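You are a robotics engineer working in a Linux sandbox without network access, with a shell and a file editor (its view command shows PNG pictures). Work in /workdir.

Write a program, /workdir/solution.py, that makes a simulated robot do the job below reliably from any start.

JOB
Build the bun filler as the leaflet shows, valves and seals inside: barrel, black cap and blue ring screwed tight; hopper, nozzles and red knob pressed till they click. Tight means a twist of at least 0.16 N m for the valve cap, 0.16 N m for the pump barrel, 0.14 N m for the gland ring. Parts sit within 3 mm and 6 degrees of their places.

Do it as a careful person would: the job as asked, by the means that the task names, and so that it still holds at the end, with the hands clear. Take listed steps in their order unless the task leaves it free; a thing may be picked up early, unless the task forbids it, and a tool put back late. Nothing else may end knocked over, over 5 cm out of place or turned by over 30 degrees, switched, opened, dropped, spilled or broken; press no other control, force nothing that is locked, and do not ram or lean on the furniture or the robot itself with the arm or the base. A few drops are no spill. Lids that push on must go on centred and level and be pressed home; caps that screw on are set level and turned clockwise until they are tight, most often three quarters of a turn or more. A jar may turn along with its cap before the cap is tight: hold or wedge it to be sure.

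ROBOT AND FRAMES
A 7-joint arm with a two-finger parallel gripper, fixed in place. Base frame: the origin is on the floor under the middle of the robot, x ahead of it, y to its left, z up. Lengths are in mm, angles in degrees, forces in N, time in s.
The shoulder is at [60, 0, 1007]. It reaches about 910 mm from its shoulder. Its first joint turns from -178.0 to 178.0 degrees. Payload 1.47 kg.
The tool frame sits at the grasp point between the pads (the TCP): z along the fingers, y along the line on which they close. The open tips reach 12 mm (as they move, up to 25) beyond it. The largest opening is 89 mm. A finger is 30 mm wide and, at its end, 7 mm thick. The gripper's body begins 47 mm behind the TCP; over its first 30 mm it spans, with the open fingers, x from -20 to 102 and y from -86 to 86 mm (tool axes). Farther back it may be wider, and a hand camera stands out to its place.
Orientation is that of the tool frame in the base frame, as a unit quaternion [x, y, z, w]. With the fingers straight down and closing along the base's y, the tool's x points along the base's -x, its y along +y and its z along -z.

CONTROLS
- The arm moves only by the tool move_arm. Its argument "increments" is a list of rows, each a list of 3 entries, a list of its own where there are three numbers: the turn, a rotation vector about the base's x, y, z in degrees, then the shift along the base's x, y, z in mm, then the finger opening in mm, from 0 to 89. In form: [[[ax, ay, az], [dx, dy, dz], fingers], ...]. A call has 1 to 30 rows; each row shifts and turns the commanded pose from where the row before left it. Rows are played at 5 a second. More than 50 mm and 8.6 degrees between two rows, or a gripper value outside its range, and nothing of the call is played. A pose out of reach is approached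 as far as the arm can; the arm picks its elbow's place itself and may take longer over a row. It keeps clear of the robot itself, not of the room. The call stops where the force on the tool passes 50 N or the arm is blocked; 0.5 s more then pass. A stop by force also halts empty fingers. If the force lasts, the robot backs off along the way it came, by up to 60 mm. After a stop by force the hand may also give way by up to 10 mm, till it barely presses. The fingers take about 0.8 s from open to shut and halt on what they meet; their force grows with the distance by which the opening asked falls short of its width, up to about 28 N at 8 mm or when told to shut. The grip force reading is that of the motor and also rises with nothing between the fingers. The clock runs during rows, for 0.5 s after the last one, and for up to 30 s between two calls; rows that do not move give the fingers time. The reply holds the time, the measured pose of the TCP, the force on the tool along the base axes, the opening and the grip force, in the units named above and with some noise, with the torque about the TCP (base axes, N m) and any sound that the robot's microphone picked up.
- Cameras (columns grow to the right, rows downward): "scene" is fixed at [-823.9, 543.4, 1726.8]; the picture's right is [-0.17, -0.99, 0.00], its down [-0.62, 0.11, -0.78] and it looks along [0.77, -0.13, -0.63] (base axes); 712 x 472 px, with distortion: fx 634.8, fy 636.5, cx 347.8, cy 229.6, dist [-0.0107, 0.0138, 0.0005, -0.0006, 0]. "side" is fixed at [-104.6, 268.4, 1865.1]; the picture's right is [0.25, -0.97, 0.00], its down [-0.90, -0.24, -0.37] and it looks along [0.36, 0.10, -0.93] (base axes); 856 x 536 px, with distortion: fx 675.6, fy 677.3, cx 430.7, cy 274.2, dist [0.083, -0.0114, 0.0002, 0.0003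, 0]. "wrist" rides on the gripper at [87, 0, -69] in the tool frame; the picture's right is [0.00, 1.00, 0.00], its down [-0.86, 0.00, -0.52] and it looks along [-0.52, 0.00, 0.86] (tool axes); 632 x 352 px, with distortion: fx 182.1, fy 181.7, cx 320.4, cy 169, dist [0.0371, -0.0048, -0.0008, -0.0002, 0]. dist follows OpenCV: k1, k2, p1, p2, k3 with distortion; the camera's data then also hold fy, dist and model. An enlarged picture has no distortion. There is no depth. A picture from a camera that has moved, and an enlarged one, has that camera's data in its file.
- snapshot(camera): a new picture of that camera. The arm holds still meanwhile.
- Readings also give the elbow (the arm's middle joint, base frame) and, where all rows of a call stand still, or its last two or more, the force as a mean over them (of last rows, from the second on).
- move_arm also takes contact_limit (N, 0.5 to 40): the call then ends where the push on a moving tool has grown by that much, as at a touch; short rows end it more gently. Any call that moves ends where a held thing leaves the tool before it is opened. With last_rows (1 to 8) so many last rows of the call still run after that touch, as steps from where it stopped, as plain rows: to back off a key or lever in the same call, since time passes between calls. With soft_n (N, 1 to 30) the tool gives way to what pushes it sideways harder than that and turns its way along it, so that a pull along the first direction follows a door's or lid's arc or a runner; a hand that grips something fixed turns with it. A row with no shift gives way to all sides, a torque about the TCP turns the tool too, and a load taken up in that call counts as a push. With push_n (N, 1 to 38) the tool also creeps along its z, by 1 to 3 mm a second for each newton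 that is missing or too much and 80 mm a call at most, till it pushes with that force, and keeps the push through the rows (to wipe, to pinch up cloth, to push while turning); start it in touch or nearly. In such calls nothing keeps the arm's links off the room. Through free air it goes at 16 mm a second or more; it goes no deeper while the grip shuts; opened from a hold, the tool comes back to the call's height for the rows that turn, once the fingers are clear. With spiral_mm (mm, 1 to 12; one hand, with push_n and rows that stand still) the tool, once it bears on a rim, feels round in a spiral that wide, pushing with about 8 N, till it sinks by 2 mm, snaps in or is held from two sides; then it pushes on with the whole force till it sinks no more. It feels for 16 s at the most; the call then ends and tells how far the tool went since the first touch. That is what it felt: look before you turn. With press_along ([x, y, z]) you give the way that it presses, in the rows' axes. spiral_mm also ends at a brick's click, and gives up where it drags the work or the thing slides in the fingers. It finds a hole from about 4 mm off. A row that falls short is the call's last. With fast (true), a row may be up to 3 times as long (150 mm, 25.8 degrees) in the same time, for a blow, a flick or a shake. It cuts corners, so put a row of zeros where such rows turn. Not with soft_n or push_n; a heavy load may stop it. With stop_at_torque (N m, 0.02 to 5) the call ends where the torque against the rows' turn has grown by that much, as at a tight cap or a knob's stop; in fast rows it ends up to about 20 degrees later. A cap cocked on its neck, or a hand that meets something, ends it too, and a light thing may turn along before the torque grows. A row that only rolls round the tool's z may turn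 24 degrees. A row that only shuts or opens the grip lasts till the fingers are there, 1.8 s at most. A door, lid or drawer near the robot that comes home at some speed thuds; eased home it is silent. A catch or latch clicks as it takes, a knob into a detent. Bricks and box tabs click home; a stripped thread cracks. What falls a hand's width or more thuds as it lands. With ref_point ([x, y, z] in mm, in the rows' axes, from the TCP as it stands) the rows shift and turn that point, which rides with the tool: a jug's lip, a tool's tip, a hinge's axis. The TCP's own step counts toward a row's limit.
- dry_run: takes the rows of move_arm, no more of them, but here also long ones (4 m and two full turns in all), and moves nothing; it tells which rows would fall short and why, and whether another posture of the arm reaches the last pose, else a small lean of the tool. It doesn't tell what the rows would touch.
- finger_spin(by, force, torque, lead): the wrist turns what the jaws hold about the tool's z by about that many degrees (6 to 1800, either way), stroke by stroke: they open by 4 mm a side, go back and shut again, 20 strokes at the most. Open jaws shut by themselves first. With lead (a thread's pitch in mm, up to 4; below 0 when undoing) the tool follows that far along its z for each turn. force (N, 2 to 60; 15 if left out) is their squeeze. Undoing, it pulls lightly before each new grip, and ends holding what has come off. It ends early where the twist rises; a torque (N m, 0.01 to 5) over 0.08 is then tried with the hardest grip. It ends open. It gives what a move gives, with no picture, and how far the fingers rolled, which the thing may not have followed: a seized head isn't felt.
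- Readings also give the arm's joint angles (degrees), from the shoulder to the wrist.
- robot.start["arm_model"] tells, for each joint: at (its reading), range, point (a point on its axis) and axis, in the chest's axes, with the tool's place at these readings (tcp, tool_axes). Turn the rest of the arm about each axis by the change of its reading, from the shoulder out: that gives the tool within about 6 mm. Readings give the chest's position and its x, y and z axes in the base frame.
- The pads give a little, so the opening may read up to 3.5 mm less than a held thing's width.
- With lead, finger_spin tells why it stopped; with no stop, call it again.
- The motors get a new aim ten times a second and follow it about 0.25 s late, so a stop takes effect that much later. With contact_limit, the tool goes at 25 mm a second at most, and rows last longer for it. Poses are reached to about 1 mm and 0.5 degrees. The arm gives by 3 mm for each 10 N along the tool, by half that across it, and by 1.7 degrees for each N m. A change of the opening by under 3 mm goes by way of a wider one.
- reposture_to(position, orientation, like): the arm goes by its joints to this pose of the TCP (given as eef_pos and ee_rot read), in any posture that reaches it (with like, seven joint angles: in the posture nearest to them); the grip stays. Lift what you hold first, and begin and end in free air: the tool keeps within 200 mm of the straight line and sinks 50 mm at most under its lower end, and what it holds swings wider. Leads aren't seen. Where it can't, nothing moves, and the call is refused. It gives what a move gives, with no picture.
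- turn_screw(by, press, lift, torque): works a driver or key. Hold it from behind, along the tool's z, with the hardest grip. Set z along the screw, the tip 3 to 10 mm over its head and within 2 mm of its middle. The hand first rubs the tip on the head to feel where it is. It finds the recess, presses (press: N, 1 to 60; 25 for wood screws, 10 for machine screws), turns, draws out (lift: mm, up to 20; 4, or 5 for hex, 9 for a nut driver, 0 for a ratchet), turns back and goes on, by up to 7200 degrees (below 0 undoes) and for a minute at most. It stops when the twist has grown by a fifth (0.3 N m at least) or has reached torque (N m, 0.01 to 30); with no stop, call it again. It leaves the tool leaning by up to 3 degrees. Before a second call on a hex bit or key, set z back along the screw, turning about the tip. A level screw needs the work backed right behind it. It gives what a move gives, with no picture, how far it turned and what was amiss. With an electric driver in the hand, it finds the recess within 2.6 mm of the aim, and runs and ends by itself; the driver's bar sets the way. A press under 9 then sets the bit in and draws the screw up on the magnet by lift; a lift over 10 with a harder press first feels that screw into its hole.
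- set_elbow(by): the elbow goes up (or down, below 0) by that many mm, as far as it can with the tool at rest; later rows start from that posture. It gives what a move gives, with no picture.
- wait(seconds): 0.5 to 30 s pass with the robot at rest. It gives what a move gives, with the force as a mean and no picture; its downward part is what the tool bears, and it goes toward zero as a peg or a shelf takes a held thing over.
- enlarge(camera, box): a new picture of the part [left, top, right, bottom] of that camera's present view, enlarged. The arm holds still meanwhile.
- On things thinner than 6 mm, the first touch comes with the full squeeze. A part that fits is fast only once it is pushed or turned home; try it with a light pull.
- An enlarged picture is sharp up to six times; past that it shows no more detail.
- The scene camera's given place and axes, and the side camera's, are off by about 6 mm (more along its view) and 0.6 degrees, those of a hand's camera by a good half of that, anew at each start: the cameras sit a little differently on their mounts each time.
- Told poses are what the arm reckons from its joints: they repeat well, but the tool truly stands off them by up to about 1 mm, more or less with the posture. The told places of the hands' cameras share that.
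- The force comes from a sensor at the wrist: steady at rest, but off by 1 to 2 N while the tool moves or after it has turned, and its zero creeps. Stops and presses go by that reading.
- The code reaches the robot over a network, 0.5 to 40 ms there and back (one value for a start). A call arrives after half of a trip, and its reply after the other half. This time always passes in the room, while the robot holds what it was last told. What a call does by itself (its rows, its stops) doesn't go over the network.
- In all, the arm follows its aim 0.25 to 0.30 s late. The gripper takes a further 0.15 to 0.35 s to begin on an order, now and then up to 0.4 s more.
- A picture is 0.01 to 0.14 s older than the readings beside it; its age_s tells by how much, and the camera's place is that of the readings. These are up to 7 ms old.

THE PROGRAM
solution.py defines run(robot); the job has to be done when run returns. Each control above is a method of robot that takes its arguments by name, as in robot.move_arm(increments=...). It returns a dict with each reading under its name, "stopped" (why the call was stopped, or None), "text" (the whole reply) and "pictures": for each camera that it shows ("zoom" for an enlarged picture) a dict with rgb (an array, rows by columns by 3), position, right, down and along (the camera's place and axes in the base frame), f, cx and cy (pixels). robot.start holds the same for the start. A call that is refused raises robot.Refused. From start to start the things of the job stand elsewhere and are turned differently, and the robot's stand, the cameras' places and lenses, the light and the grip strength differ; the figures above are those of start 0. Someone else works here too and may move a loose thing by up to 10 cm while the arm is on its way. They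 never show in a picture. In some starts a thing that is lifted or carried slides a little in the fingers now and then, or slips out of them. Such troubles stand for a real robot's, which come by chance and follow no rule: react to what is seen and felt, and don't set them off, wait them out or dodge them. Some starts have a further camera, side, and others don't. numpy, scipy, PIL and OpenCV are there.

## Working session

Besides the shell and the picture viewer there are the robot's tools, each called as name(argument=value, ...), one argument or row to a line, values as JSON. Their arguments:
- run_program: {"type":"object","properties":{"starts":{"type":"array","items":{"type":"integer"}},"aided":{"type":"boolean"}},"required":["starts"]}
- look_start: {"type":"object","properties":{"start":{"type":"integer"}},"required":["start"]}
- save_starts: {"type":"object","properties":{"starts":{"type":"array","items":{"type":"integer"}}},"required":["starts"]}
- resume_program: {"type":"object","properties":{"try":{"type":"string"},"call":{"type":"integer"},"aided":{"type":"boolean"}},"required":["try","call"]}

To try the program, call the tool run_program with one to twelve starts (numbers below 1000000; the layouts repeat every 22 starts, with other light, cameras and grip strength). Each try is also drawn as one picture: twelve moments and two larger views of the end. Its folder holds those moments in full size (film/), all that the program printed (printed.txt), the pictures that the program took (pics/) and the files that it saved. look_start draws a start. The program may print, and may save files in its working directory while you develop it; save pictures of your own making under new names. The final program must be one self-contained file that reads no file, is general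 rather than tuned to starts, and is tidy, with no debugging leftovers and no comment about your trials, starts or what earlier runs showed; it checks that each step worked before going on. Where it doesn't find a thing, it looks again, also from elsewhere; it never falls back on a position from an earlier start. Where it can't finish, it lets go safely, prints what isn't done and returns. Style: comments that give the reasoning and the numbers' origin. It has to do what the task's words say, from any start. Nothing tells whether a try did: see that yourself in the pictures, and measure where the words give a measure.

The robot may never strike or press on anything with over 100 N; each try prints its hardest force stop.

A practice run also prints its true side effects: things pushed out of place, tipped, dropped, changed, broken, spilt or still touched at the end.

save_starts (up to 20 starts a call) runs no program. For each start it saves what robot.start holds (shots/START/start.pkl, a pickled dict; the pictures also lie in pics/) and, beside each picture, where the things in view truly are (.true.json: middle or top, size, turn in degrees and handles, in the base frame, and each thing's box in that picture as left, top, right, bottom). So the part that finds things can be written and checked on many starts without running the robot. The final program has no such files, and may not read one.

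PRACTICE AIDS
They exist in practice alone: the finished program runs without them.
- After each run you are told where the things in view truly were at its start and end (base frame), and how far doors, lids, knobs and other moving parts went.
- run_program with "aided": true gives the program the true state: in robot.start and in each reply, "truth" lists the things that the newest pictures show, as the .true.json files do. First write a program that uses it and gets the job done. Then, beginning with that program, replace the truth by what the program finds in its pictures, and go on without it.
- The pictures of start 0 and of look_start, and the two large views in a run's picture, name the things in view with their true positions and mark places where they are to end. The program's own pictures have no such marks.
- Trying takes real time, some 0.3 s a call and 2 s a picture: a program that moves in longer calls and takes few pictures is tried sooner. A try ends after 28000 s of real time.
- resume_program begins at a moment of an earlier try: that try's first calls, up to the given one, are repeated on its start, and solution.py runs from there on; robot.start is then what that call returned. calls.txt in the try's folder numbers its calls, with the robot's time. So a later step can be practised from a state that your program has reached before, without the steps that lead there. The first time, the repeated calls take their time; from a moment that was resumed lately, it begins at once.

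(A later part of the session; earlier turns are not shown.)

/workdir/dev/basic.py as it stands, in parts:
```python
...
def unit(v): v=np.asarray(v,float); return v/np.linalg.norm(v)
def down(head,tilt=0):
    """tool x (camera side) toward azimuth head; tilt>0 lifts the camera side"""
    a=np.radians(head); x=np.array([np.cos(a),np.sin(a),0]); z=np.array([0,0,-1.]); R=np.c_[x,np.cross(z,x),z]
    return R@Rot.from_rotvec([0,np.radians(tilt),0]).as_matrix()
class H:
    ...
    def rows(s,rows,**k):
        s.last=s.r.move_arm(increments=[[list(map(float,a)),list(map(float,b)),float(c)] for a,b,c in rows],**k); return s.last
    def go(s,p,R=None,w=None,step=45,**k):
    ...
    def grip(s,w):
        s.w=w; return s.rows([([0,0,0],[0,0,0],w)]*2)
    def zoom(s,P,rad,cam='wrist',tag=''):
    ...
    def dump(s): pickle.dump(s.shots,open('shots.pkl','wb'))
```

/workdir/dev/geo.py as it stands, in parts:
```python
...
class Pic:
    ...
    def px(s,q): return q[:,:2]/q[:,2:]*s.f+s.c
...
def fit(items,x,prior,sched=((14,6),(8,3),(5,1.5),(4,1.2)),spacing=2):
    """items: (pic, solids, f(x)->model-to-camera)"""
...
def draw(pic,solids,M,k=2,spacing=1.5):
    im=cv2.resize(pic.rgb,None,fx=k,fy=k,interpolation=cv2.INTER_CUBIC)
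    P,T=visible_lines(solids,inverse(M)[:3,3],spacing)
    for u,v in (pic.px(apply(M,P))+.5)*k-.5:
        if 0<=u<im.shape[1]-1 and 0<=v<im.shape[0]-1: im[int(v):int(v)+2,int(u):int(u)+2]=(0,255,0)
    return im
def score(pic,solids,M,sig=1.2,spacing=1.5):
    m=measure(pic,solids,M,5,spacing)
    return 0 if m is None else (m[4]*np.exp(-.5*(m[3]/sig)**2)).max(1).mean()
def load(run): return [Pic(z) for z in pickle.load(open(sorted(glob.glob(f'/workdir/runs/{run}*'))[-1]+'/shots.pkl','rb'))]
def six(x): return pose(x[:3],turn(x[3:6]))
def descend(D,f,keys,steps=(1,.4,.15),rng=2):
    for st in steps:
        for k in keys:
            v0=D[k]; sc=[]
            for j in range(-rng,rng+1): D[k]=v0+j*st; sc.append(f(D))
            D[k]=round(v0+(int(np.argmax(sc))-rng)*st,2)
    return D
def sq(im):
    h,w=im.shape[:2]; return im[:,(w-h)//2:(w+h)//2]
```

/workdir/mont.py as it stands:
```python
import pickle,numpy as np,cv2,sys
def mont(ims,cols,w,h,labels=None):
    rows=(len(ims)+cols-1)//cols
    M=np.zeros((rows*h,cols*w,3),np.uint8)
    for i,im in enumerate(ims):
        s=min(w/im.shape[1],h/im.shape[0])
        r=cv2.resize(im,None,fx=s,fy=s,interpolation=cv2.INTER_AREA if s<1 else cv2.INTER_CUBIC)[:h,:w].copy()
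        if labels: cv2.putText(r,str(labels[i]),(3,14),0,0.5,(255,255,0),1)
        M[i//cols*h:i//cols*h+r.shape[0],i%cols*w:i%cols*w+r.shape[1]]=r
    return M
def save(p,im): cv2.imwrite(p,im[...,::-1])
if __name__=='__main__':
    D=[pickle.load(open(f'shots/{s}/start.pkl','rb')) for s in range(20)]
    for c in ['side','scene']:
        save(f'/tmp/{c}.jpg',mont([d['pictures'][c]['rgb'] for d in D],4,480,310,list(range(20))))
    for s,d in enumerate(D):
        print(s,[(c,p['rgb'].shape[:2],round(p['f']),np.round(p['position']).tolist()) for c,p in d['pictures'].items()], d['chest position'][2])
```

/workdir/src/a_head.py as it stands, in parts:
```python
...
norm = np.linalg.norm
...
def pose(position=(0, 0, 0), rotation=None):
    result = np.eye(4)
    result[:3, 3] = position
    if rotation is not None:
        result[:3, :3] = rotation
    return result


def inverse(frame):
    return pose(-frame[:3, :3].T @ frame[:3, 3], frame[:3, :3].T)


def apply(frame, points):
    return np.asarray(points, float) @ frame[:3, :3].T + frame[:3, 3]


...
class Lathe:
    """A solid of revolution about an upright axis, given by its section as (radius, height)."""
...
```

```bash
cd /workdir/dev; export OMP_NUM_THREADS=1; cat > fitparts.py <<'E'
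from geo import *
S=load('004'); xc,_=pickle.load(open('/tmp/cal004.pkl','rb'))
P={
'poppet':(dict(a=7.3,b=14.5,c=5.5,d=16.3),'[(0,0),(a-1,0),(a,1),(a,b),(c,d),(c,35),(c-1,36),(0,36)]',[(26,506,54,740),(42,726,272,748)]),
'gland':(dict(a=21.6,b=14.5,c=20,d=6.6,e=11),'[(17,0),(a,0),(a,b),(c,16),(d,16),(d,e),(17,e)]',[(22,575,-6,740)]),
'barrel':(dict(a=18,b=10,c=21.3,d=25,e=16.5,f=14.5),'[(f,0),(a,0),(a,b),(c,b),(c,d),(e,d+1.5),(e,90),(f,90)]',[(30,668,114,748)]),
'cap':(dict(a=16,b=27.5,c=13.7),'[(0,0),(a,0),(a,b),(c,30),(0,30)]',[(38,549,198,748)]),
'piston':(dict(a=14,b=16,c=6,d=115,e=4),'[(0,0),(a,0),(a,b),(c,b),(c,d),(e,d),(e,124),(e-1,125),(0,125)]',[(46,665,274,748)]),
'knob':(dict(a=16,b=19,c=12.5,d=24,e=1.5),'[(0,0),(a-e,0),(a,e),(a,b),(c,d),(0,25)]',[(50,521,398,740)]),
'nozzle':(dict(a=9.7,b=16,c=7,d=18,e=3),'[(0,0),(a,0),(a,b),(c,d),(e,74),(0,74)]',[(34,542,138,748),(54,424,361,740)]),
'lid':(dict(a=52,b=7,c=11,d=8,e=19,f=12,g=57),'[(0,0),(a,0),(a,b),(g,b),(g,c),(d,c),(d,e),(f,e+1),(f,31),(f-2,33),(0,33)]',[(58,203,580,748)]),
'hopper':(dict(a=18,b=10,c=21,d=14,e=17.5,f=32,g=76,h=53.5,i=12,j=56),'[(i,0),(a,0),(a,b),(c,b),(c,d),(e,d),(e,f),(j,g),(j,110),(h,110),(h,g+1),(i,f)]',[(62,215,791,740)]),
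'seal':(dict(a=12,b=17.5),'[(a,0),(b-1,0),(b,1),(b,5),(b-1,6),(a,6)]',[(66,104,532,755),(70,51,593,755)])}
out=[]
for n,(D,ex,L) in P.items():
    sol=lambda D:[Lathe(eval(ex,{},D))]
    for it in range(3):
        V=[]
        for i0,*c in L:
            K=np.diag([1,1,1+xc[10]/100,1])
            items=[(p,sol(D),lambda x,p=p:K@inverse(p.told@six(xc[3:9]))@pose(x)) for p in S[i0:i0+3]]
            x,sc=fit(items,c,[3,3,.3],spacing=1)
            if it==2: print(n,(x-c).round(2),sc.round(2))
            for p,s,f in items:
                e,_=fit([(p,s,f)],x,[.3]*3,((5,2),(4,1.2)),1); V.append((p,f(e)))
            p=S[i0+3]; M0=inverse(p.told)@pose(x)
            if it==0:
                g=[(a,b) for a in np.arange(-24,25,1.5) for b in np.arange(-24,25,1.5)] if n=='poppet' and i0==26 else [(e0[0]+a,e0[1]+b) for a in np.arange(-9,10,1.) for b in np.arange(-9,10,1.)]
                p.e=max(g,key=lambda e:score(p,sol(D),pose([*e,0])@M0,2,3))
                if i0==26: e0=p.e
            e,s_=fit([(p,sol(D),lambda e:pose(e)@M0)],[*p.e,0],[5,5,1],((6,2),(4,1.2)),1); V.append((p,pose(e)@M0))
        descend(D,lambda D:sum(score(p,sol(D),M,(2,1.4,1)[it],1) for p,M in V),list(D),((.5,),(.25,),(.1,))[it],3)
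    print('   ',D); out+=[sq(draw(*V[k][:1],sol(D),V[k][1],2,1.2 if n not in('lid','hopper') else 3)) for k in (0,3)]
save('/tmp/m.jpg',mont(out,5,380,380))
E
time python3 fitparts.py
```

```text
poppet [-0.56 -0.85 -0.13] [0.54 0.54 0.6 ]
poppet [-0.46 -0.53 -0.42] [0.55 0.42 0.53]
    {'a': 7.3, 'b': 13.8, 'c': 6.0, 'd': 16.0}
gland [-0.72 -0.05  0.04] [0.69 0.51 0.6 ]
    {'a': 21.95, 'b': 14.75, 'c': 21.15, 'd': 6.6, 'e': 11.15}
barrel [-0.08  0.04 -0.25] [0.63 0.43 0.59]
    {'a': 17.2, 'b': 9.65, 'c': 21.3, 'd': 24.85, 'e': 16.05, 'f': 16.35}
cap [-0.73 -0.74 -0.13] [0.46 0.37 0.6 ]
    {'a': 16.5, 'b': 27.9, 'c': 14.05}
piston [ 0.5  -0.96 -0.12] [0.69 0.6  0.57]
    {'a': 14.5, 'b': 16.5, 'c': 5.85, 'd': 115.1, 'e': 4.0}
knob [-0.55 -0.81 -1.14] [0.6  0.49 0.52]
    {'a': 15.9, 'b': 18.9, 'c': 13.0, 'd': 24.0, 'e': 0.9}
nozzle [-0.52 -0.32 -0.16] [0.59 0.49 0.34]
nozzle [-0.14 -1.41 -0.32] [0.45 0.49 0.44]
    {'a': 9.8, 'b': 15.3, 'c': 6.15, 'd': 20.55, 'e': 3.0}
lid [-0.21 -1.53 -0.6 ] [0.78 0.62 0.79]
    {'a': 49.45, 'b': 8.05, 'c': 10.4, 'd': 8.4, 'e': 19.35, 'f': 12.9, 'g': 57.0}
hopper [ 0.21 -0.33 -2.69] [0.49 0.55 0.57]
    {'a': 17.6, 'b': 9.3, 'c': 21.7, 'd': 15.55, 'e': 17.9, 'f': 30.3, 'g': 74.55, 'h': 53.05, 'i': 13.8, 'j': 55.7}
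seal [-0.3  -1.23 -0.41] [0.62 0.31 0.7 ]
seal [ 0.54 -1.56 -0.54] [0.54 0.34 0.66]
    {'a': 12.1, 'b': 17.5}
real	0m19.877s
user	0m18.987s
sys	0m0.543s
```

View /tmp/m.jpg

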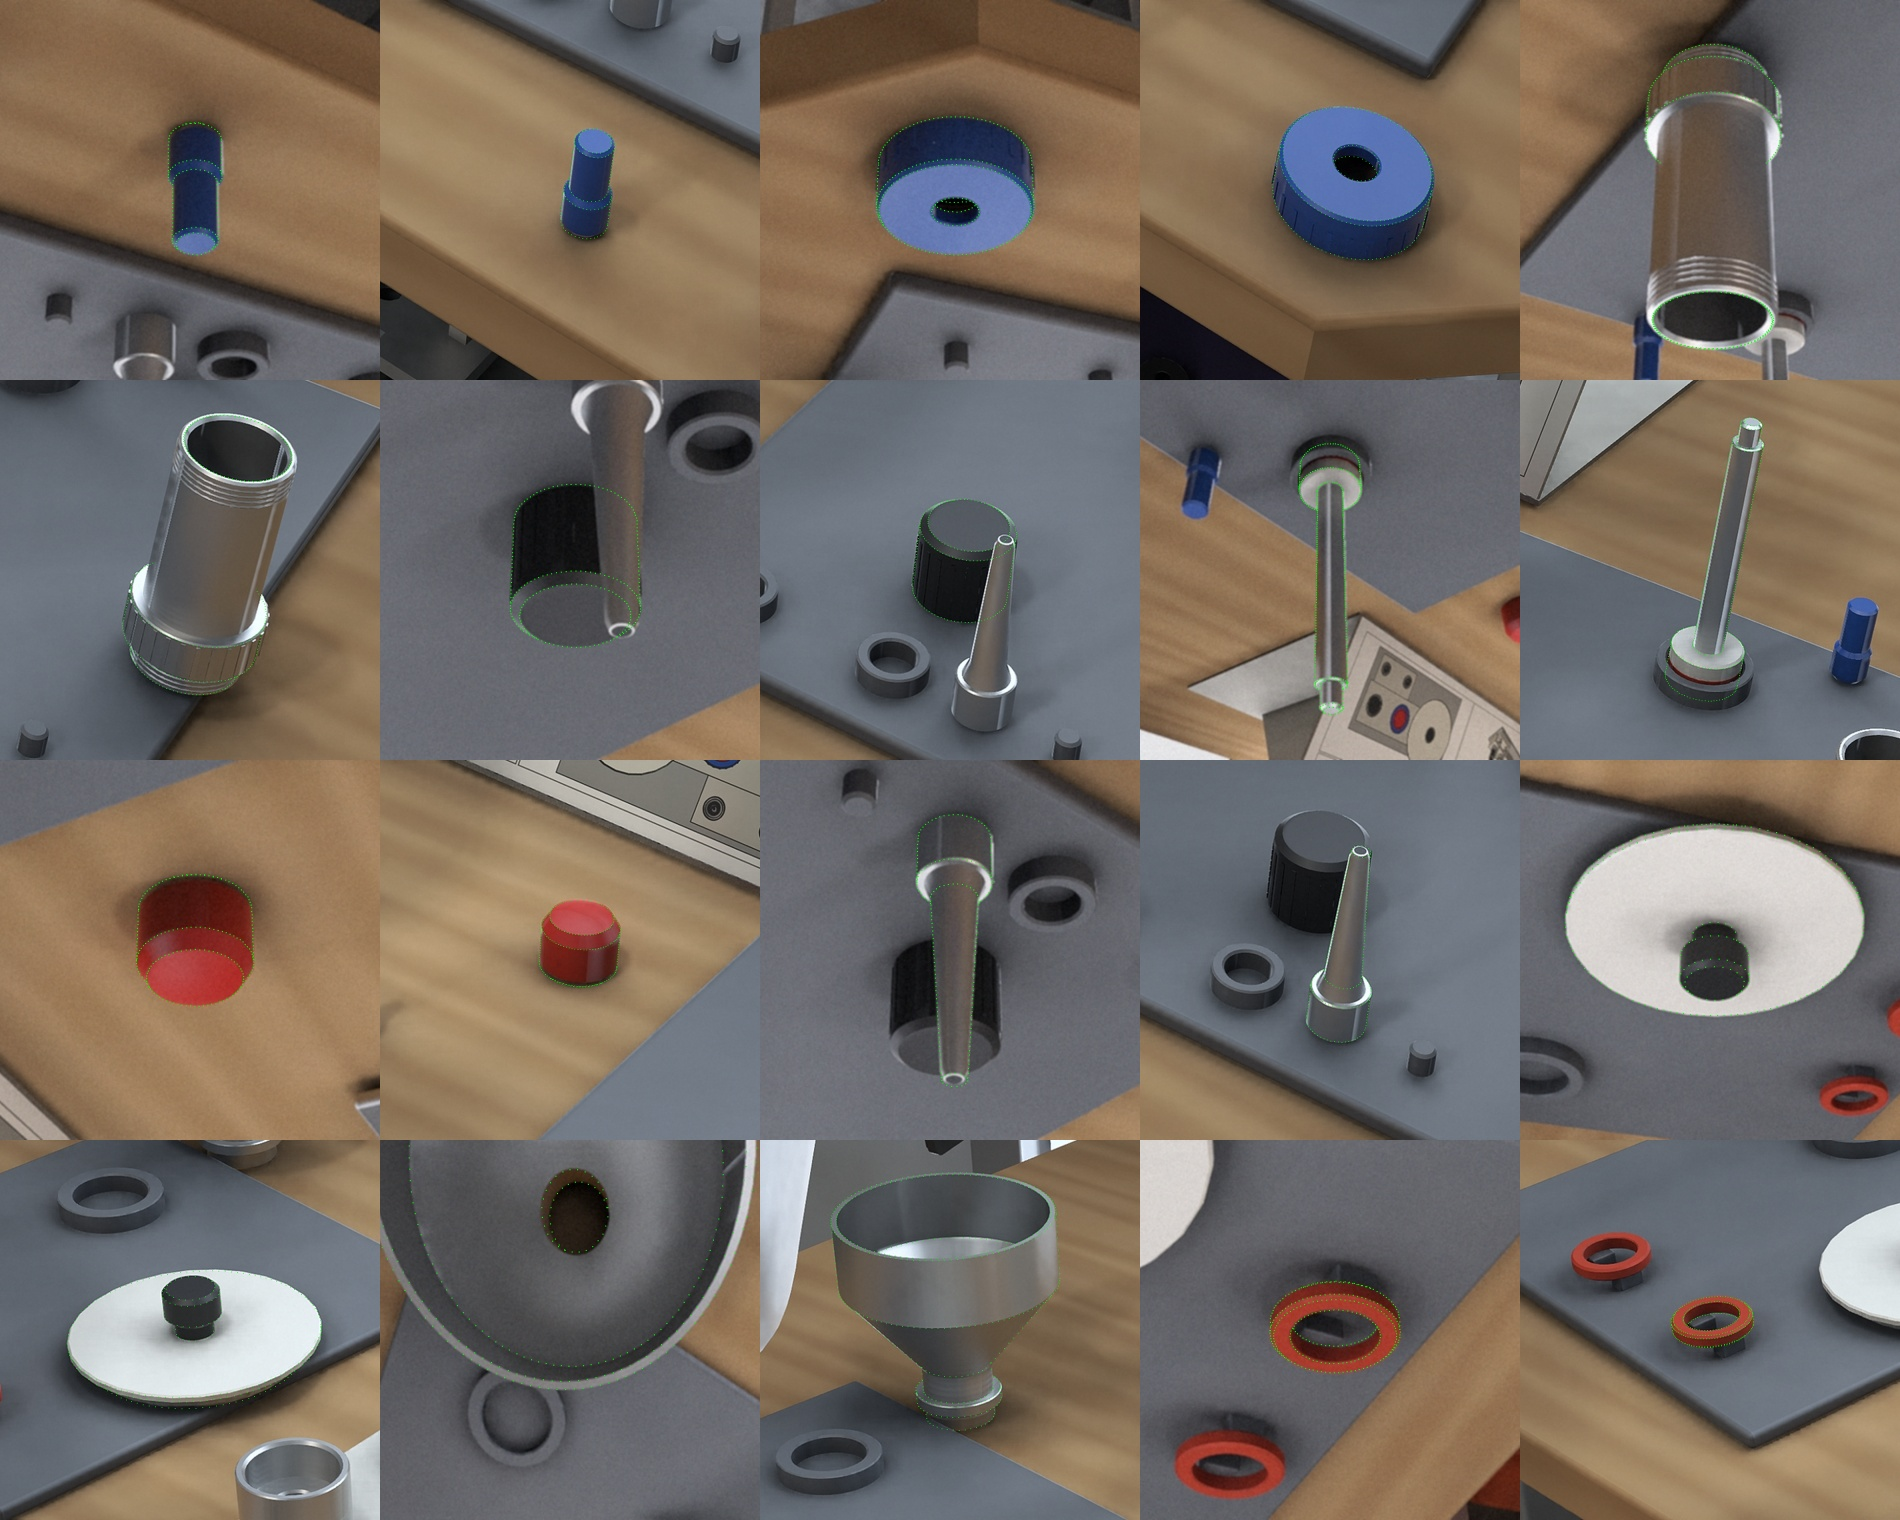

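```bash
cd /workdir; cat dev/basic.py - > solution.py <<'E'
def run(robot):
    h=H(robot)
    def st(tag): r=h.last; print(tag,r['time_s'],r['eef_pos'],r['ee_rot'],r['contact_force'],r['gripper_width'],r['stopped'])
    p=np.array([470,170,1080.]); h.go(p,down(20))
    e=robot.start['pictures']['scene']['position']; v=unit(e-p); z=unit(np.array([0,0,-1.])+v*v[2])
    for x in (v,np.cross(v,z)):
        R=np.c_[x,np.cross(z,x),z]; h.go(p+z*100,R)
        for w in ((89,12) if x is v else (12,)):
            h.grip(w); h.grip(w); h.zoom(p-z*30,175,'scene',tag='hand')
    for w in (5,12,33,44,70):
        h.grip(w); h.grip(w); h.zoom(h.p+h.R[:,2]*15,45,tag='fing'); st('grip')
    p=np.array([380,260,900.]); R=down(40); h.go(p,R); st('go')
    for i in range(2): h.last=robot.wait(seconds=.5); st('wait')
    for i in range(2): h.rows([([0,0,0],[0,0,0],70)]); st('zero')
    for i in range(4): h.rows([([0,0,0],[.3,0,0],70)]); st('+.3')
    for i in range(3): h.go(p,R); st('corr')
    for w in (0,44,89):
        h.go([380,260,780],R,w); h.grip(w); h.go([380,260,770 if w<80 else 758],R,w)
        h.rows([([0,0,0],[0,0,-.5],w)]*30,contact_limit=3); st('touch')
        h.rows([([0,0,0],[0,0,0],w)]*2); st('zero')
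        h.rows([([0,0,0],[0,0,-1],w)]*3); st('-3')
        h.rows([([0,0,0],[0,0,0],w)]*2); st('zero')
    print(h.last['text'])
    h.go([380,260,950],R)
    h.last=robot.reposture_to(position=[380,260,950],orientation=list(Rot.from_matrix(down(210)).as_quat())); st('rep'); print(h.last['joint angles'],h.last['elbow'])
    for i in range(3): h.go(h.p+[0,0,-10]); print(h.last['joint angles'],h.last['elbow'])
    h.dump()
E
```

```text
(no output)
```

run_program(
  starts=[2],
)

```text
start 2: the program ran to its end; ended at 78 s after 65 calls; force stops 0; side effects: none; picture: runs/005_start2/film.png
truly, at the start (base frame, mm): bun filler base middle [312.0, 417.0, 776.0], turned 48.0 degrees; poppet valve middle [726.0, 272.0, 766.0], turned 37.0 degrees; sealing ring middle [51.0, 593.0, 758.0], turned -49.0 degrees; poppet valve middle [506.0, 54.0, 758.0], turned 162.0 degrees; sealing ring middle [104.0, 532.0, 758.0], turned -49.0 degrees; pump piston middle [665.0, 274.0, 810.0], turned -42.0 degrees; hopper lid middle [203.0, 580.0, 764.0], turned -162.0 degrees; filling nozzle middle [424.0, 361.0, 777.0], turned -63.0 degrees; filling nozzle middle [542.0, 138.0, 785.0], turned -21.0 degrees; valve cap middle [549.0, 198.0, 763.0], turned -119.0 degrees; pump barrel middle [668.0, 114.0, 793.0], turned 174.0 degrees; gland ring middle [575.0, -6.0, 748.0], turned 101.0 degrees; plunger knob middle [521.0, 398.0, 753.0], turned -14.0 degrees; custard hopper middle [215.0, 791.0, 795.0], turned 134.0 degrees; grey fittings board middle [605.0, 220.0, 749.0], turned -42.0 degrees
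truly, at the end (base frame, mm): bun filler base middle [312.0, 417.0, 776.0], turned 48.0 degrees; poppet valve middle [726.0, 272.0, 766.0], turned 37.0 degrees; sealing ring middle [51.0, 593.0, 758.0], turned -49.0 degrees; poppet valve middle [506.0, 54.0, 758.0], turned 162.0 degrees; sealing ring middle [104.0, 532.0, 758.0], turned -49.0 degrees; pump piston middle [665.0, 274.0, 810.0], turned -42.0 degrees; hopper lid middle [203.0, 580.0, 764.0], turned -162.0 degrees; filling nozzle middle [424.0, 361.0, 777.0], turned -63.0 degrees; filling nozzle middle [542.0, 138.0, 785.0], turned -21.0 degrees; valve cap middle [549.0, 198.0, 763.0], turned -119.0 degrees; pump barrel middle [668.0, 114.0, 793.0], turned 174.0 degrees; gland ring middle [575.0, -6.0, 748.0], turned 101.0 degrees; plunger knob middle [521.0, 398.0, 753.0], turned -14.0 degrees; custard hopper middle [215.0, 791.0, 795.0], turned 134.0 degrees; grey fittings board middle [605.0, 220.0, 749.0], turned -42.0 degrees; bun filler leaflet middle [555.0, 631.0, 873.0], turned -46.0 degrees
 -0.2] 70.0 None
corr 39.8 [380.2, 260.2, 899.1] [0.938, 0.345, 0.0, 0.0] [-1.3, 1.2, -0.1] 70.0 None
corr 40.6 [380.1, 260.1, 900.3] [0.94, 0.341, 0.0, 0.0] [-1.3, 1.7, 0.2] 70.0 None
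touch 47.5 [379.9, 259.9, 763.9] [0.939, 0.345, -0.003, 0.001] [0.0, 0.0, 0.1] 0.0 stopped in row 15: the force on the tool changed by as much as was asked; the commanded pose now lies on the row's line, as far along as the tool got
zero 48.4 [380.0, 260.0, 763.9] [0.939, 0.345, -0.003, 0.001] [0.3, -0.1, -0.1] 0.0 None
-3 49.6 [380.1, 260.1, 763.8] [0.939, 0.345, -0.002, 0.001] [-2.4, -2.1, 6.9] 0.0 None
zero 50.5 [380.1, 260.1, 763.8] [0.939, 0.345, -0.002, 0.001] [-2.5, -2.3, 7.0] 0.0 None
touch 57.4 [379.9, 259.6, 763.0] [0.94, 0.34, 0.001, 0.0] [0.0, 0.1, 0.1] 43.6 stopped in row 17: the force on the tool changed by as much as was asked; the commanded pose now lies on the row's line, as far along as the tool got
zero 58.4 [379.8, 259.5, 763.0] [0.94, 0.34, 0.001, 0.0] [-0.2, -0.2, -0.1] 43.6 None
-3 59.5 [380.0, 259.6, 762.9] [0.94, 0.34, 0.0, 0.0] [-2.4, -1.9, 7.1] 43.9 None
zero 60.5 [380.0, 259.6, 762.9] [0.94, 0.34, 0.0, 0.0] [-2.5, -2.0, 7.3] 43.9 None
touch 67.1 [380.3, 259.6, 751.8] [0.94, 0.341, -0.003, -0.002] [0.3, -0.1, 0.8] 88.8 stopped in row 15: the force on the tool changed by as much as was asked; the commanded pose now lies on the row's line, as far along as the tool got
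zero 68.0 [380.3, 259.5, 751.8] [0.94, 0.341, -0.003, -0.002] [0.4, 0.1, 0.3] 88.8 None
-3 69.2 [380.6, 259.3, 751.4] [0.94, 0.34, -0.001, 0.0] [-1.6, -2.1, 6.8] 89.2 None
zero 70.1 [380.6, 259.3, 751.4] [0.94, 0.34, -0.001, 0.0] [-1.7, -2.0, 6.9] 89.2 None
time_s: 70.1
eef_pos: [380.6, 259.3, 751.4]
ee_rot: [0.94, 0.34, -0.001, 0.0]
contact_force: [-1.7, -2.0, 6.9]
mean force: [-1.68, -2.08, 6.86]
ft_torque: [-0.01, 0.05, -0.02]
gripper_width: 89.2
gripper_force: 0.3
joint angles: [38.2, 14.5, 0.7, 140.9, -0.2, 24.7, -0.8]
elbow: [157.0, 77.2, 1278.0]
joints allow a turn about the tool's z of: [220.0, -220.0]
chest position: [-0.1, 0.1, 1006.9]
chest axes: [[1.0, 0.0, 0.0001], [0.0, 1.0, 0.0001], [-0.0001, -0.0001, 1.0]]
rep 75.5 [380.1, 260.2, 949.6] [-0.258, 0.966, -0.001, -0.002] [1.0, -0.8, -0.5] 88.8 None
[-44.1, -39.1, 70.9, 127.5, 38.6, 72.3, 158.1] [-29.1, 154.9, 1245.0]
[-44.4, -39.0, 72.1, 128.5, 39.2, 70.8, 157.8] [-27.9, 156.1, 1245.0]
[-44.9, -38.8, 73.6, 129.5, 39.9, 69.2, 157.6] [-25.9, 156.9, 1244.9]
[-45.6, -38.6, 74.9, 130.5, 40.5, 67.6, 157.3] [-24.0, 158.0, 1245.0]
```

```bash
cd /workdir/dev; head -19 ../runs/005*/printed.txt; cat > hand.py <<'E'
from geo import *
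S=load('005'); out=[]
for i,p in enumerate(S[:3]):
    T=pose(p.z['p'],p.z['R']); k=2.4
    a,b=np.meshgrid(np.arange(-130,130,1/k),np.arange(-300,40,1/k))
    P=np.stack([0*a,a,b] if i<2 else [a,0*a,b],-1).reshape(-1,3)
    im=cv2.remap(p.rgb,p.px(apply(inverse(p.told)@T,P)).reshape(*a.shape,2).astype(np.float32),None,cv2.INTER_CUBIC)
    im=(255*(im/255.)**.7).astype(np.uint8)
    for g in range(-120,130,20): im[::3,int((g+130)*k)]=(255,0,0); cv2.putText(im,str(g),(int((g+130)*k),12),0,.35,(255,255,0))
    for g in range(-280,40,20): im[int((g+300)*k),::3]=(255,0,0); cv2.putText(im,str(g),(0,int((g+300)*k)),0,.35,(255,255,0))
    out.append(im)
save('/tmp/m.jpg',np.hstack(out))
E
python3 hand.py
```

```text
grip 20.1 [461.7, 129.7, 988.8] [0.972, -0.103, -0.024, 0.208] [-1.3, 1.2, -0.2] 4.0 None
grip 22.4 [461.7, 129.7, 988.8] [0.972, -0.103, -0.024, 0.208] [-1.3, 1.1, -0.3] 12.0 None
grip 24.8 [461.7, 129.7, 988.8] [0.972, -0.103, -0.024, 0.208] [-1.5, 1.0, -0.1] 33.1 None
grip 27.3 [461.7, 129.7, 988.8] [0.972, -0.103, -0.024, 0.208] [-1.2, 1.2, -0.3] 43.9 None
grip 29.6 [461.7, 129.7, 988.8] [0.972, -0.103, -0.024, 0.208] [-1.7, 1.0, 0.0] 70.0 None
go 31.8 [380.0, 259.9, 900.4] [0.94, 0.342, -0.001, 0.0] [-1.1, 1.3, 0.2] 70.0 None
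wait 32.8 [380.2, 259.9, 900.3] [0.94, 0.341, -0.001, 0.0] [-1.3, 1.3, -0.1] 70.0 None
wait 33.8 [380.2, 259.9, 900.3] [0.94, 0.341, -0.001, 0.0] [-1.1, 1.5, -0.2] 70.0 None
zero 34.5 [380.2, 259.9, 900.3] [0.94, 0.341, -0.001, 0.0] [-1.2, 1.5, 0.1] 70.0 None
zero 35.3 [380.2, 259.9, 900.3] [0.94, 0.341, -0.001, 0.0] [-1.0, 1.3, 0.0] 70.0 None
+.3 36.0 [380.2, 259.9, 900.3] [0.94, 0.341, -0.001, 0.0] [-1.0, 1.3, 0.1] 70.0 None
+.3 36.8 [380.2, 259.9, 900.3] [0.94, 0.341, -0.001, 0.0] [-1.2, 1.5, 0.0] 70.0 None
+.3 37.6 [381.0, 259.9, 900.1] [0.94, 0.34, -0.001, 0.0] [-1.1, 1.6, 0.0] 70.0 None
+.3 38.3 [381.0, 260.0, 900.3] [0.94, 0.341, -0.001, 0.0] [-1.3, 1.4, -0.1] 70.0 None
corr 39.1 [380.0, 259.9, 900.5] [0.94, 0.341, 0.0, 0.0] [-1.0, 1.1, -0.2] 70.0 None
corr 39.8 [380.2, 260.2, 899.1] [0.938, 0.345, 0.0, 0.0] [-1.3, 1.2, -0.1] 70.0 None
corr 40.6 [380.1, 260.1, 900.3] [0.94, 0.341, 0.0, 0.0] [-1.3, 1.7, 0.2] 70.0 None
touch 47.5 [379.9, 259.9, 763.9] [0.939, 0.345, -0.003, 0.001] [0.0, 0.0, 0.1] 0.0 stopped in row 15: the force on the tool changed by as much as was asked; the commanded pose now lies on the row's line, as far along as the tool got
zero 48.4 [380.0, 260.0, 763.9] [0.939, 0.345, -0.003, 0.001] [0.3, -0.1, -0.1] 0.0 None
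```

View /tmp/m.jpg

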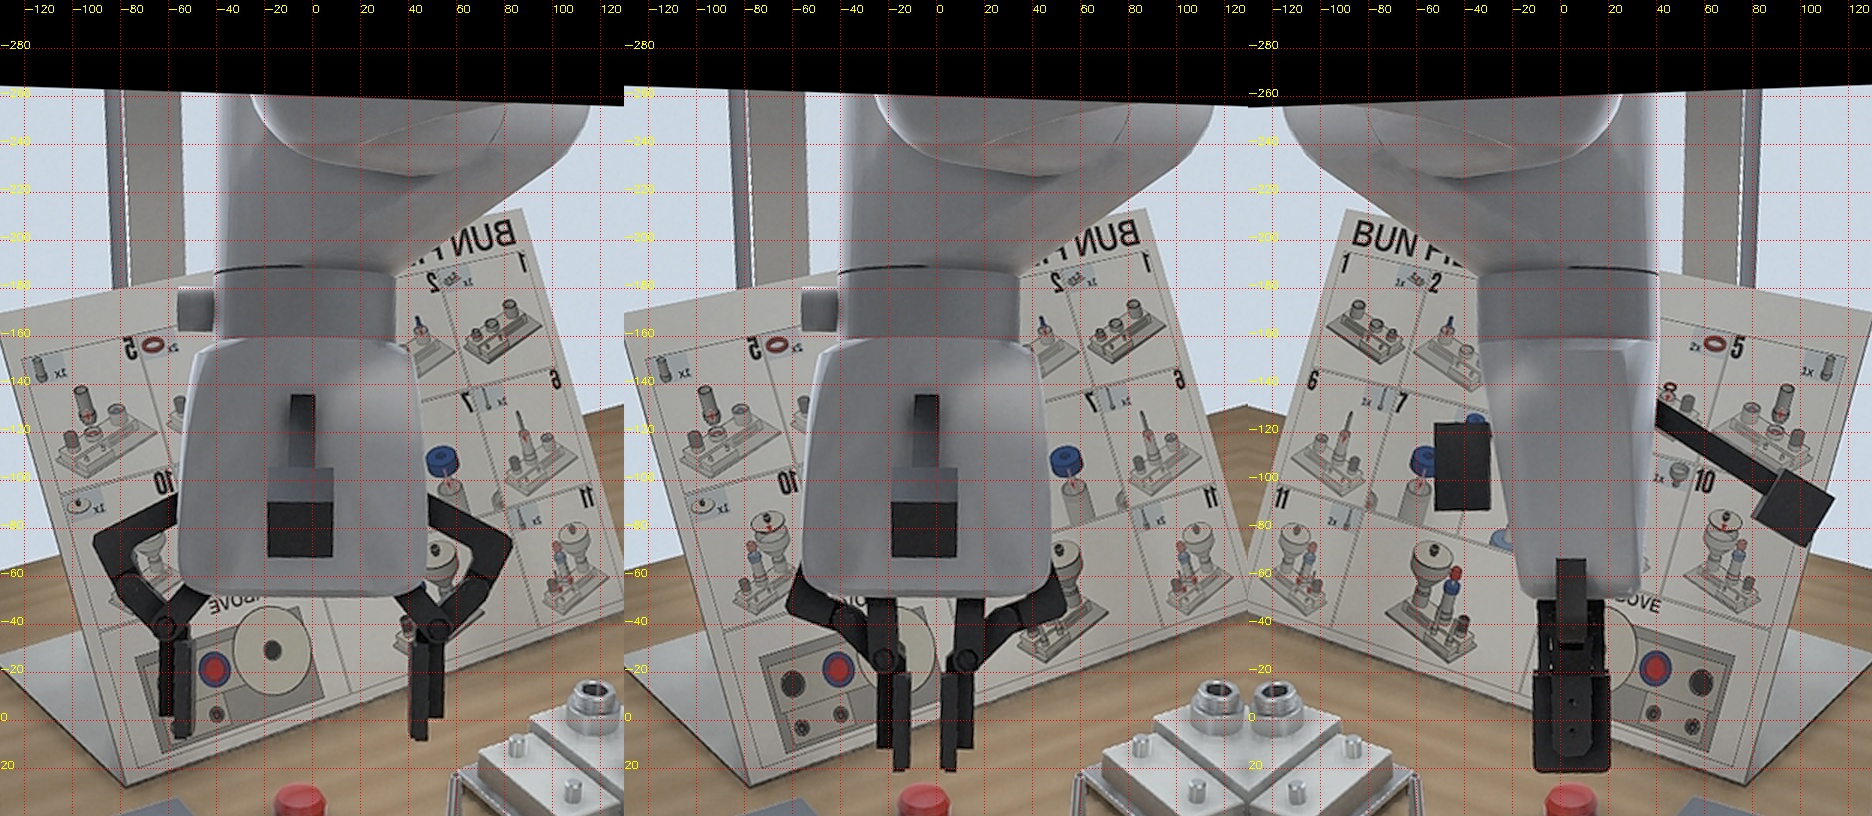

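```bash
cd /workdir
cat > dev/rote.py <<'E'
BIAS=np.array([.77,-.12,.46])
def tip(w): return 12+np.sqrt(55**2-(w/2-9)**2)-42.04
def port(x,y,z):
    a=np.radians(47.9); return np.array([311.86+x*np.cos(a)-y*np.sin(a),416.78+x*np.sin(a)+y*np.cos(a),740.2+z])-BIAS
def run(robot):
    h=H(robot); Z=np.array([0,0,1.]); O=[0,0,0]
    def st(tag,name=None):
        r=h.last; ex=[l for l in r['text'].split('\n') if l.split(':')[0] not in ('time_s','eef_pos','ee_rot','contact_force','ft_torque','gripper_width','gripper_force','joint angles','elbow','chest position','chest axes','mean force',"joints allow a turn about the tool's z of")]
        t=sorted([t for t in r['truth'] if name and name in t['name']],key=lambda t:np.linalg.norm(t['centre']-h.p))[:1]
        print(tag,r['eef_pos'],r['contact_force'],r['ft_torque'][2],r['gripper_width'],r['gripper_force'],[e[:(30 if e.startswith('stopped in') else 200)] for e in ex],[(t['centre'][:2],t['foot_top_z'][0],t['tilt'],t['yaw']) for t in t])
    def up(z=1000): h.go([h.p[0],h.p[1],z])
    def pick(name,c,e,d,head,off=0,sq=None):
        R=down(head); p=np.array(c)-BIAS+[0,0,e+tip(d)+.2]+off*R[:,1]; up(); h.go([p[0],p[1],1000],R,d+14); h.go(p+15*Z,R); h.go(p,R,step=5); h.grip(0 if sq is None else d-sq); st('== pick '+name,name); h.go(p+30*Z,R,step=10); up(); st(' lifted',name); h.zoom(h.p+h.R[:,2]*30,55,tag=name)
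        return e+tip(d)
    def put(name,p,head,above,lim=4):
        R=down(head); h.go([p[0],p[1],1000],R); h.go(p+(above+15)*Z,R); h.go(p+above*Z,R,step=5); st(' above %s'%p.round(1)); h.zoom(h.p+h.R[:,2]*45,50,tag=name)
        h.go(p,R,step=2,contact_limit=lim); st(' down',name)
    def rel(name,d): h.grip(d+8); st(' open',name); h.go(h.p+40*Z,step=10); up(); st(' left',name); h.zoom(port(0,0,80),110,'side',tag=name)
    def press(name,n,k=2):
        for i in range(n): h.rows([(O,[0,0,-k/2],h.w)]*2); st('  press',name)
    def spin(name):
        for i in range(3):
            h.last=robot.finger_spin(by=720,force=25,torque=.22,lead=2); st(' spin %s'%h.last['time_s'],name)
            if 'twist' in h.last['text'] or 'tight' in h.last['text']: break
    k=pick('poppet',(505.44,53.15,740),25,12,10); put('poppet',port(-66.7,17,48+k),50,11); rel('poppet',12)
    k=pick('poppet',(725.54,271.47,748),25,12,20); put('poppet',port(85.7,17,38+k),50,27); rel('poppet',12)
    k=pick('cap',(548.3,197.3,748),12,33,83); put('cap',port(85.7,17,50+k),50,27); spin('cap'); rel('cap',33)
    k=pick('seal',(103.7,530.8,755),2.5,35,41); put('seal',port(-66.7,17,70+k),50,8); rel('seal',35)
    k=pick('seal',(51.5,591.5,755),2.5,35,131); put('seal',port(19.5,17,52+k),48,6); rel('seal',35)
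    k=pick('barrel',(667.9,114,748),60,34,10); put('barrel',port(19.5,17,42+k),50,16); spin('barrel'); rel('barrel',34)
    k=pick('piston',(665.5,273,748),94,12,10); put('piston',port(19.5,17,42+k),50,100); rel('piston',12)
    k=pick('gland',(574.3,-6,740),2,44,0); put('gland',port(19.5,17,121+k),50,60); spin('gland'); rel('gland',44)
    k=pick('knob',(520.5,397.2,740),4,32,30); put('knob',port(19.5,17,155+k),50,25); press('knob',6); rel('knob',32)
    k=pick('nozzle',(423.9,359.8,740),36,10,30); put('nozzle',port(33.6,-36.8,28+k),-42,18); press('nozzle',6); rel('nozzle',14)
    h.dump()
E
cat dev/basic.py dev/rote.py > solution.py; sed -i 's/def up(z=1000): h.go(\[h.p\[0\],h.p\[1\],z\])/def up(z=1000): h.go(inn(h.p))/; s/h.go(\[p\[0\],p\[1\],1000\],R,d+14)/h.go(inn(p),R,d+14); h.go(p+60*Z,R)/' solution.py; cat >> solution.py <<'E'
def inn(p):
    v=p[:2]-[60,0]; v=v*min(1,670/np.linalg.norm(v)); return [v[0]+60,v[1],1000]
E
```

```text
(no output)
```

run_program(
  starts=[2],
  aided=true,
)

```text
start 2: the program ran to its end; ended at 570 s after 200 calls; force stops 1, the hardest at 50 N; side effects: none; picture: runs/006_start2/film.png
truly, at the start (base frame, mm): bun filler base middle [312.0, 417.0, 776.0], turned 48.0 degrees; poppet valve middle [726.0, 272.0, 766.0], turned 37.0 degrees; sealing ring middle [51.0, 593.0, 758.0], turned -49.0 degrees; poppet valve middle [506.0, 54.0, 758.0], turned 162.0 degrees; sealing ring middle [104.0, 532.0, 758.0], turned -49.0 degrees; pump piston middle [665.0, 274.0, 810.0], turned -42.0 degrees; hopper lid middle [203.0, 580.0, 764.0], turned -162.0 degrees; filling nozzle middle [424.0, 361.0, 777.0], turned -63.0 degrees; filling nozzle middle [542.0, 138.0, 785.0], turned -21.0 degrees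; valve cap middle [549.0, 198.0, 763.0], turned -119.0 degrees; pump barrel middle [668.0, 114.0, 793.0], turned 174.0 degrees; gland ring middle [575.0, -6.0, 748.0], turned 101.0 degrees; plunger knob middle [521.0, 398.0, 753.0], turned -14.0 degrees; custard hopper middle [215.0, 791.0, 795.0], turned 134.0 degrees; grey fittings board middle [605.0, 220.0, 749.0], turned -42.0 degrees
truly, at the end (base frame, mm): bun filler base middle [311.0, 418.0, 776.0], turned 48.0 degrees; poppet valve middle [356.0, 493.0, 796.0], turned 65.0 degrees; sealing ring middle [62.0, 600.0, 756.0], turned -67.0 degrees; poppet valve middle [254.0, 380.0, 796.0], turned -164.0 degrees; sealing ring middle [97.0, 541.0, 751.0], turned -46.0 degrees; pump piston middle [312.0, 443.0, 840.0], turned -7.0 degrees; hopper lid middle [203.0, 580.0, 764.0], turned -162.0 degrees; filling nozzle middle [362.0, 419.0, 813.0], turned -136.0 degrees; filling nozzle middle [542.0, 138.0, 785.0], turned -21.0 degrees; valve cap middle [357.0, 493.0, 807.0], turned 33.0 degrees; pump barrel middle [312.0, 444.0, 829.0], turned -143.0 degrees; gland ring middle [312.0, 444.0, 878.0], turned 14.0 degrees; plunger knob middle [312.0, 443.0, 907.0], turned 7.0 degrees; custard hopper middle [215.0, 791.0, 795.0], turned 134.0 degrees; bun filler leaflet middle [555.0, 631.0, 873.0], turned -46.0 degrees; grey fittings board middle [605.0, 220.0, 749.0], turned -42.0 degrees
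-4.1, -4.9, 10.9] 0.0 31.6 27.5 ['stops so far: 1, the hardest at 50 N'] [([313.0, 444.0], 894.0, 0, 6.0)]
  press [311.5, 443.4, 922.7] [-4.9, -6.6, 14.6] 0.0 31.6 28.0 ['stops so far: 1, the hardest at 50 N'] [([313.0, 445.0], 894.0, 0, 6.0)]
  press [311.5, 443.4, 922.6] [-5.5, -7.5, 16.3] -0.01 31.6 27.7 ['stops so far: 1, the hardest at 50 N'] [([313.0, 445.0], 894.0, 0, 6.0)]
  press [311.5, 443.5, 922.5] [-5.2, -8.5, 19.5] -0.01 31.6 27.3 ['stops so far: 1, the hardest at 50 N'] [([313.0, 445.0], 894.0, 0, 6.0)]
 open [311.3, 444.1, 922.4] [-0.2, 0.1, -0.4] 0.0 39.6 0.1 ['stops so far: 1, the hardest at 50 N'] [([312.0, 443.0], 894.0, 0, 6.0)]
 left [311.6, 443.2, 999.5] [-0.4, -0.1, 0.0] 0.0 39.6 0.1 ['stops so far: 1, the hardest at 50 N'] [([312.0, 443.0], 894.0, 0, 6.0)]
== pick nozzle [423.0, 359.3, 799.9] [0.2, -0.1, -0.1] -0.01 11.2 28.4 ['stops so far: 1, the hardest at 50 N'] [([424.0, 360.0], 740.0, 1, -63.0)]
 lifted [423.1, 360.5, 1000.3] [-0.1, 0.0, -0.7] -0.01 11.2 28.5 ['stops so far: 1, the hardest at 50 N'] [([424.0, 361.0], 940.0, 2, -63.0)]
 above [360.9 417.2 828.6] [360.8, 417.0, 846.0] [-0.4, 0.0, -0.6] 0.0 11.2 27.9 ['stops so far: 1, the hardest at 50 N'] []
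 down [361.0, 416.8, 836.7] [0.6, 0.6, -1.2] 0.0 11.2 27.6 ['stops so far: 1, the hardest at 50 N', 'stopped in row 7: the force on'] [([362.0, 417.0], 777.0, 1, -136.0)]
  press [361.0, 416.9, 836.7] [-0.4, -0.7, 2.6] 0.01 11.2 27.7 ['stops so far: 1, the hardest at 50 N'] [([362.0, 417.0], 777.0, 1, -136.0)]
  press [361.1, 417.0, 836.6] [-1.2, -1.9, 5.9] 0.02 11.2 27.3 ['stops so far: 1, the hardest at 50 N'] [([362.0, 417.0], 777.0, 1, -136.0)]
  press [361.1, 417.1, 836.4] [-1.5, -1.3, 9.0] 0.0 11.2 28.0 ['stops so far: 1, the hardest at 50 N'] [([362.0, 417.0], 777.0, 1, -136.0)]
  press [360.9, 417.6, 836.1] [-2.3, -2.8, 12.5] 0.02 11.2 27.9 ['stops so far: 1, the hardest at 50 N'] [([362.0, 418.0], 776.0, 1, -136.0)]
  press [360.8, 418.3, 836.0] [-3.0, -3.7, 14.4] 0.06 11.2 27.7 ['stops so far: 1, the hardest at 50 N'] [([362.0, 419.0], 776.0, 1, -136.0)]
  press [360.9, 418.9, 835.7] [-3.1, -4.0, 17.5] 0.08 11.2 28.1 ['stops so far: 1, the hardest at 50 N'] [([362.0, 419.0], 775.0, 2, -136.0)]
 open [360.6, 418.8, 835.8] [0.0, 0.1, -0.1] 0.0 21.6 0.0 ['stops so far: 1, the hardest at 50 N'] [([362.0, 419.0], 776.0, 2, -136.0)]
 left [360.9, 416.2, 999.8] [0.0, 0.0, 0.0] -0.02 21.6 0.0 ['stops so far: 1, the hardest at 50 N'] [([362.0, 419.0], 776.0, 2, -136.0)]
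```

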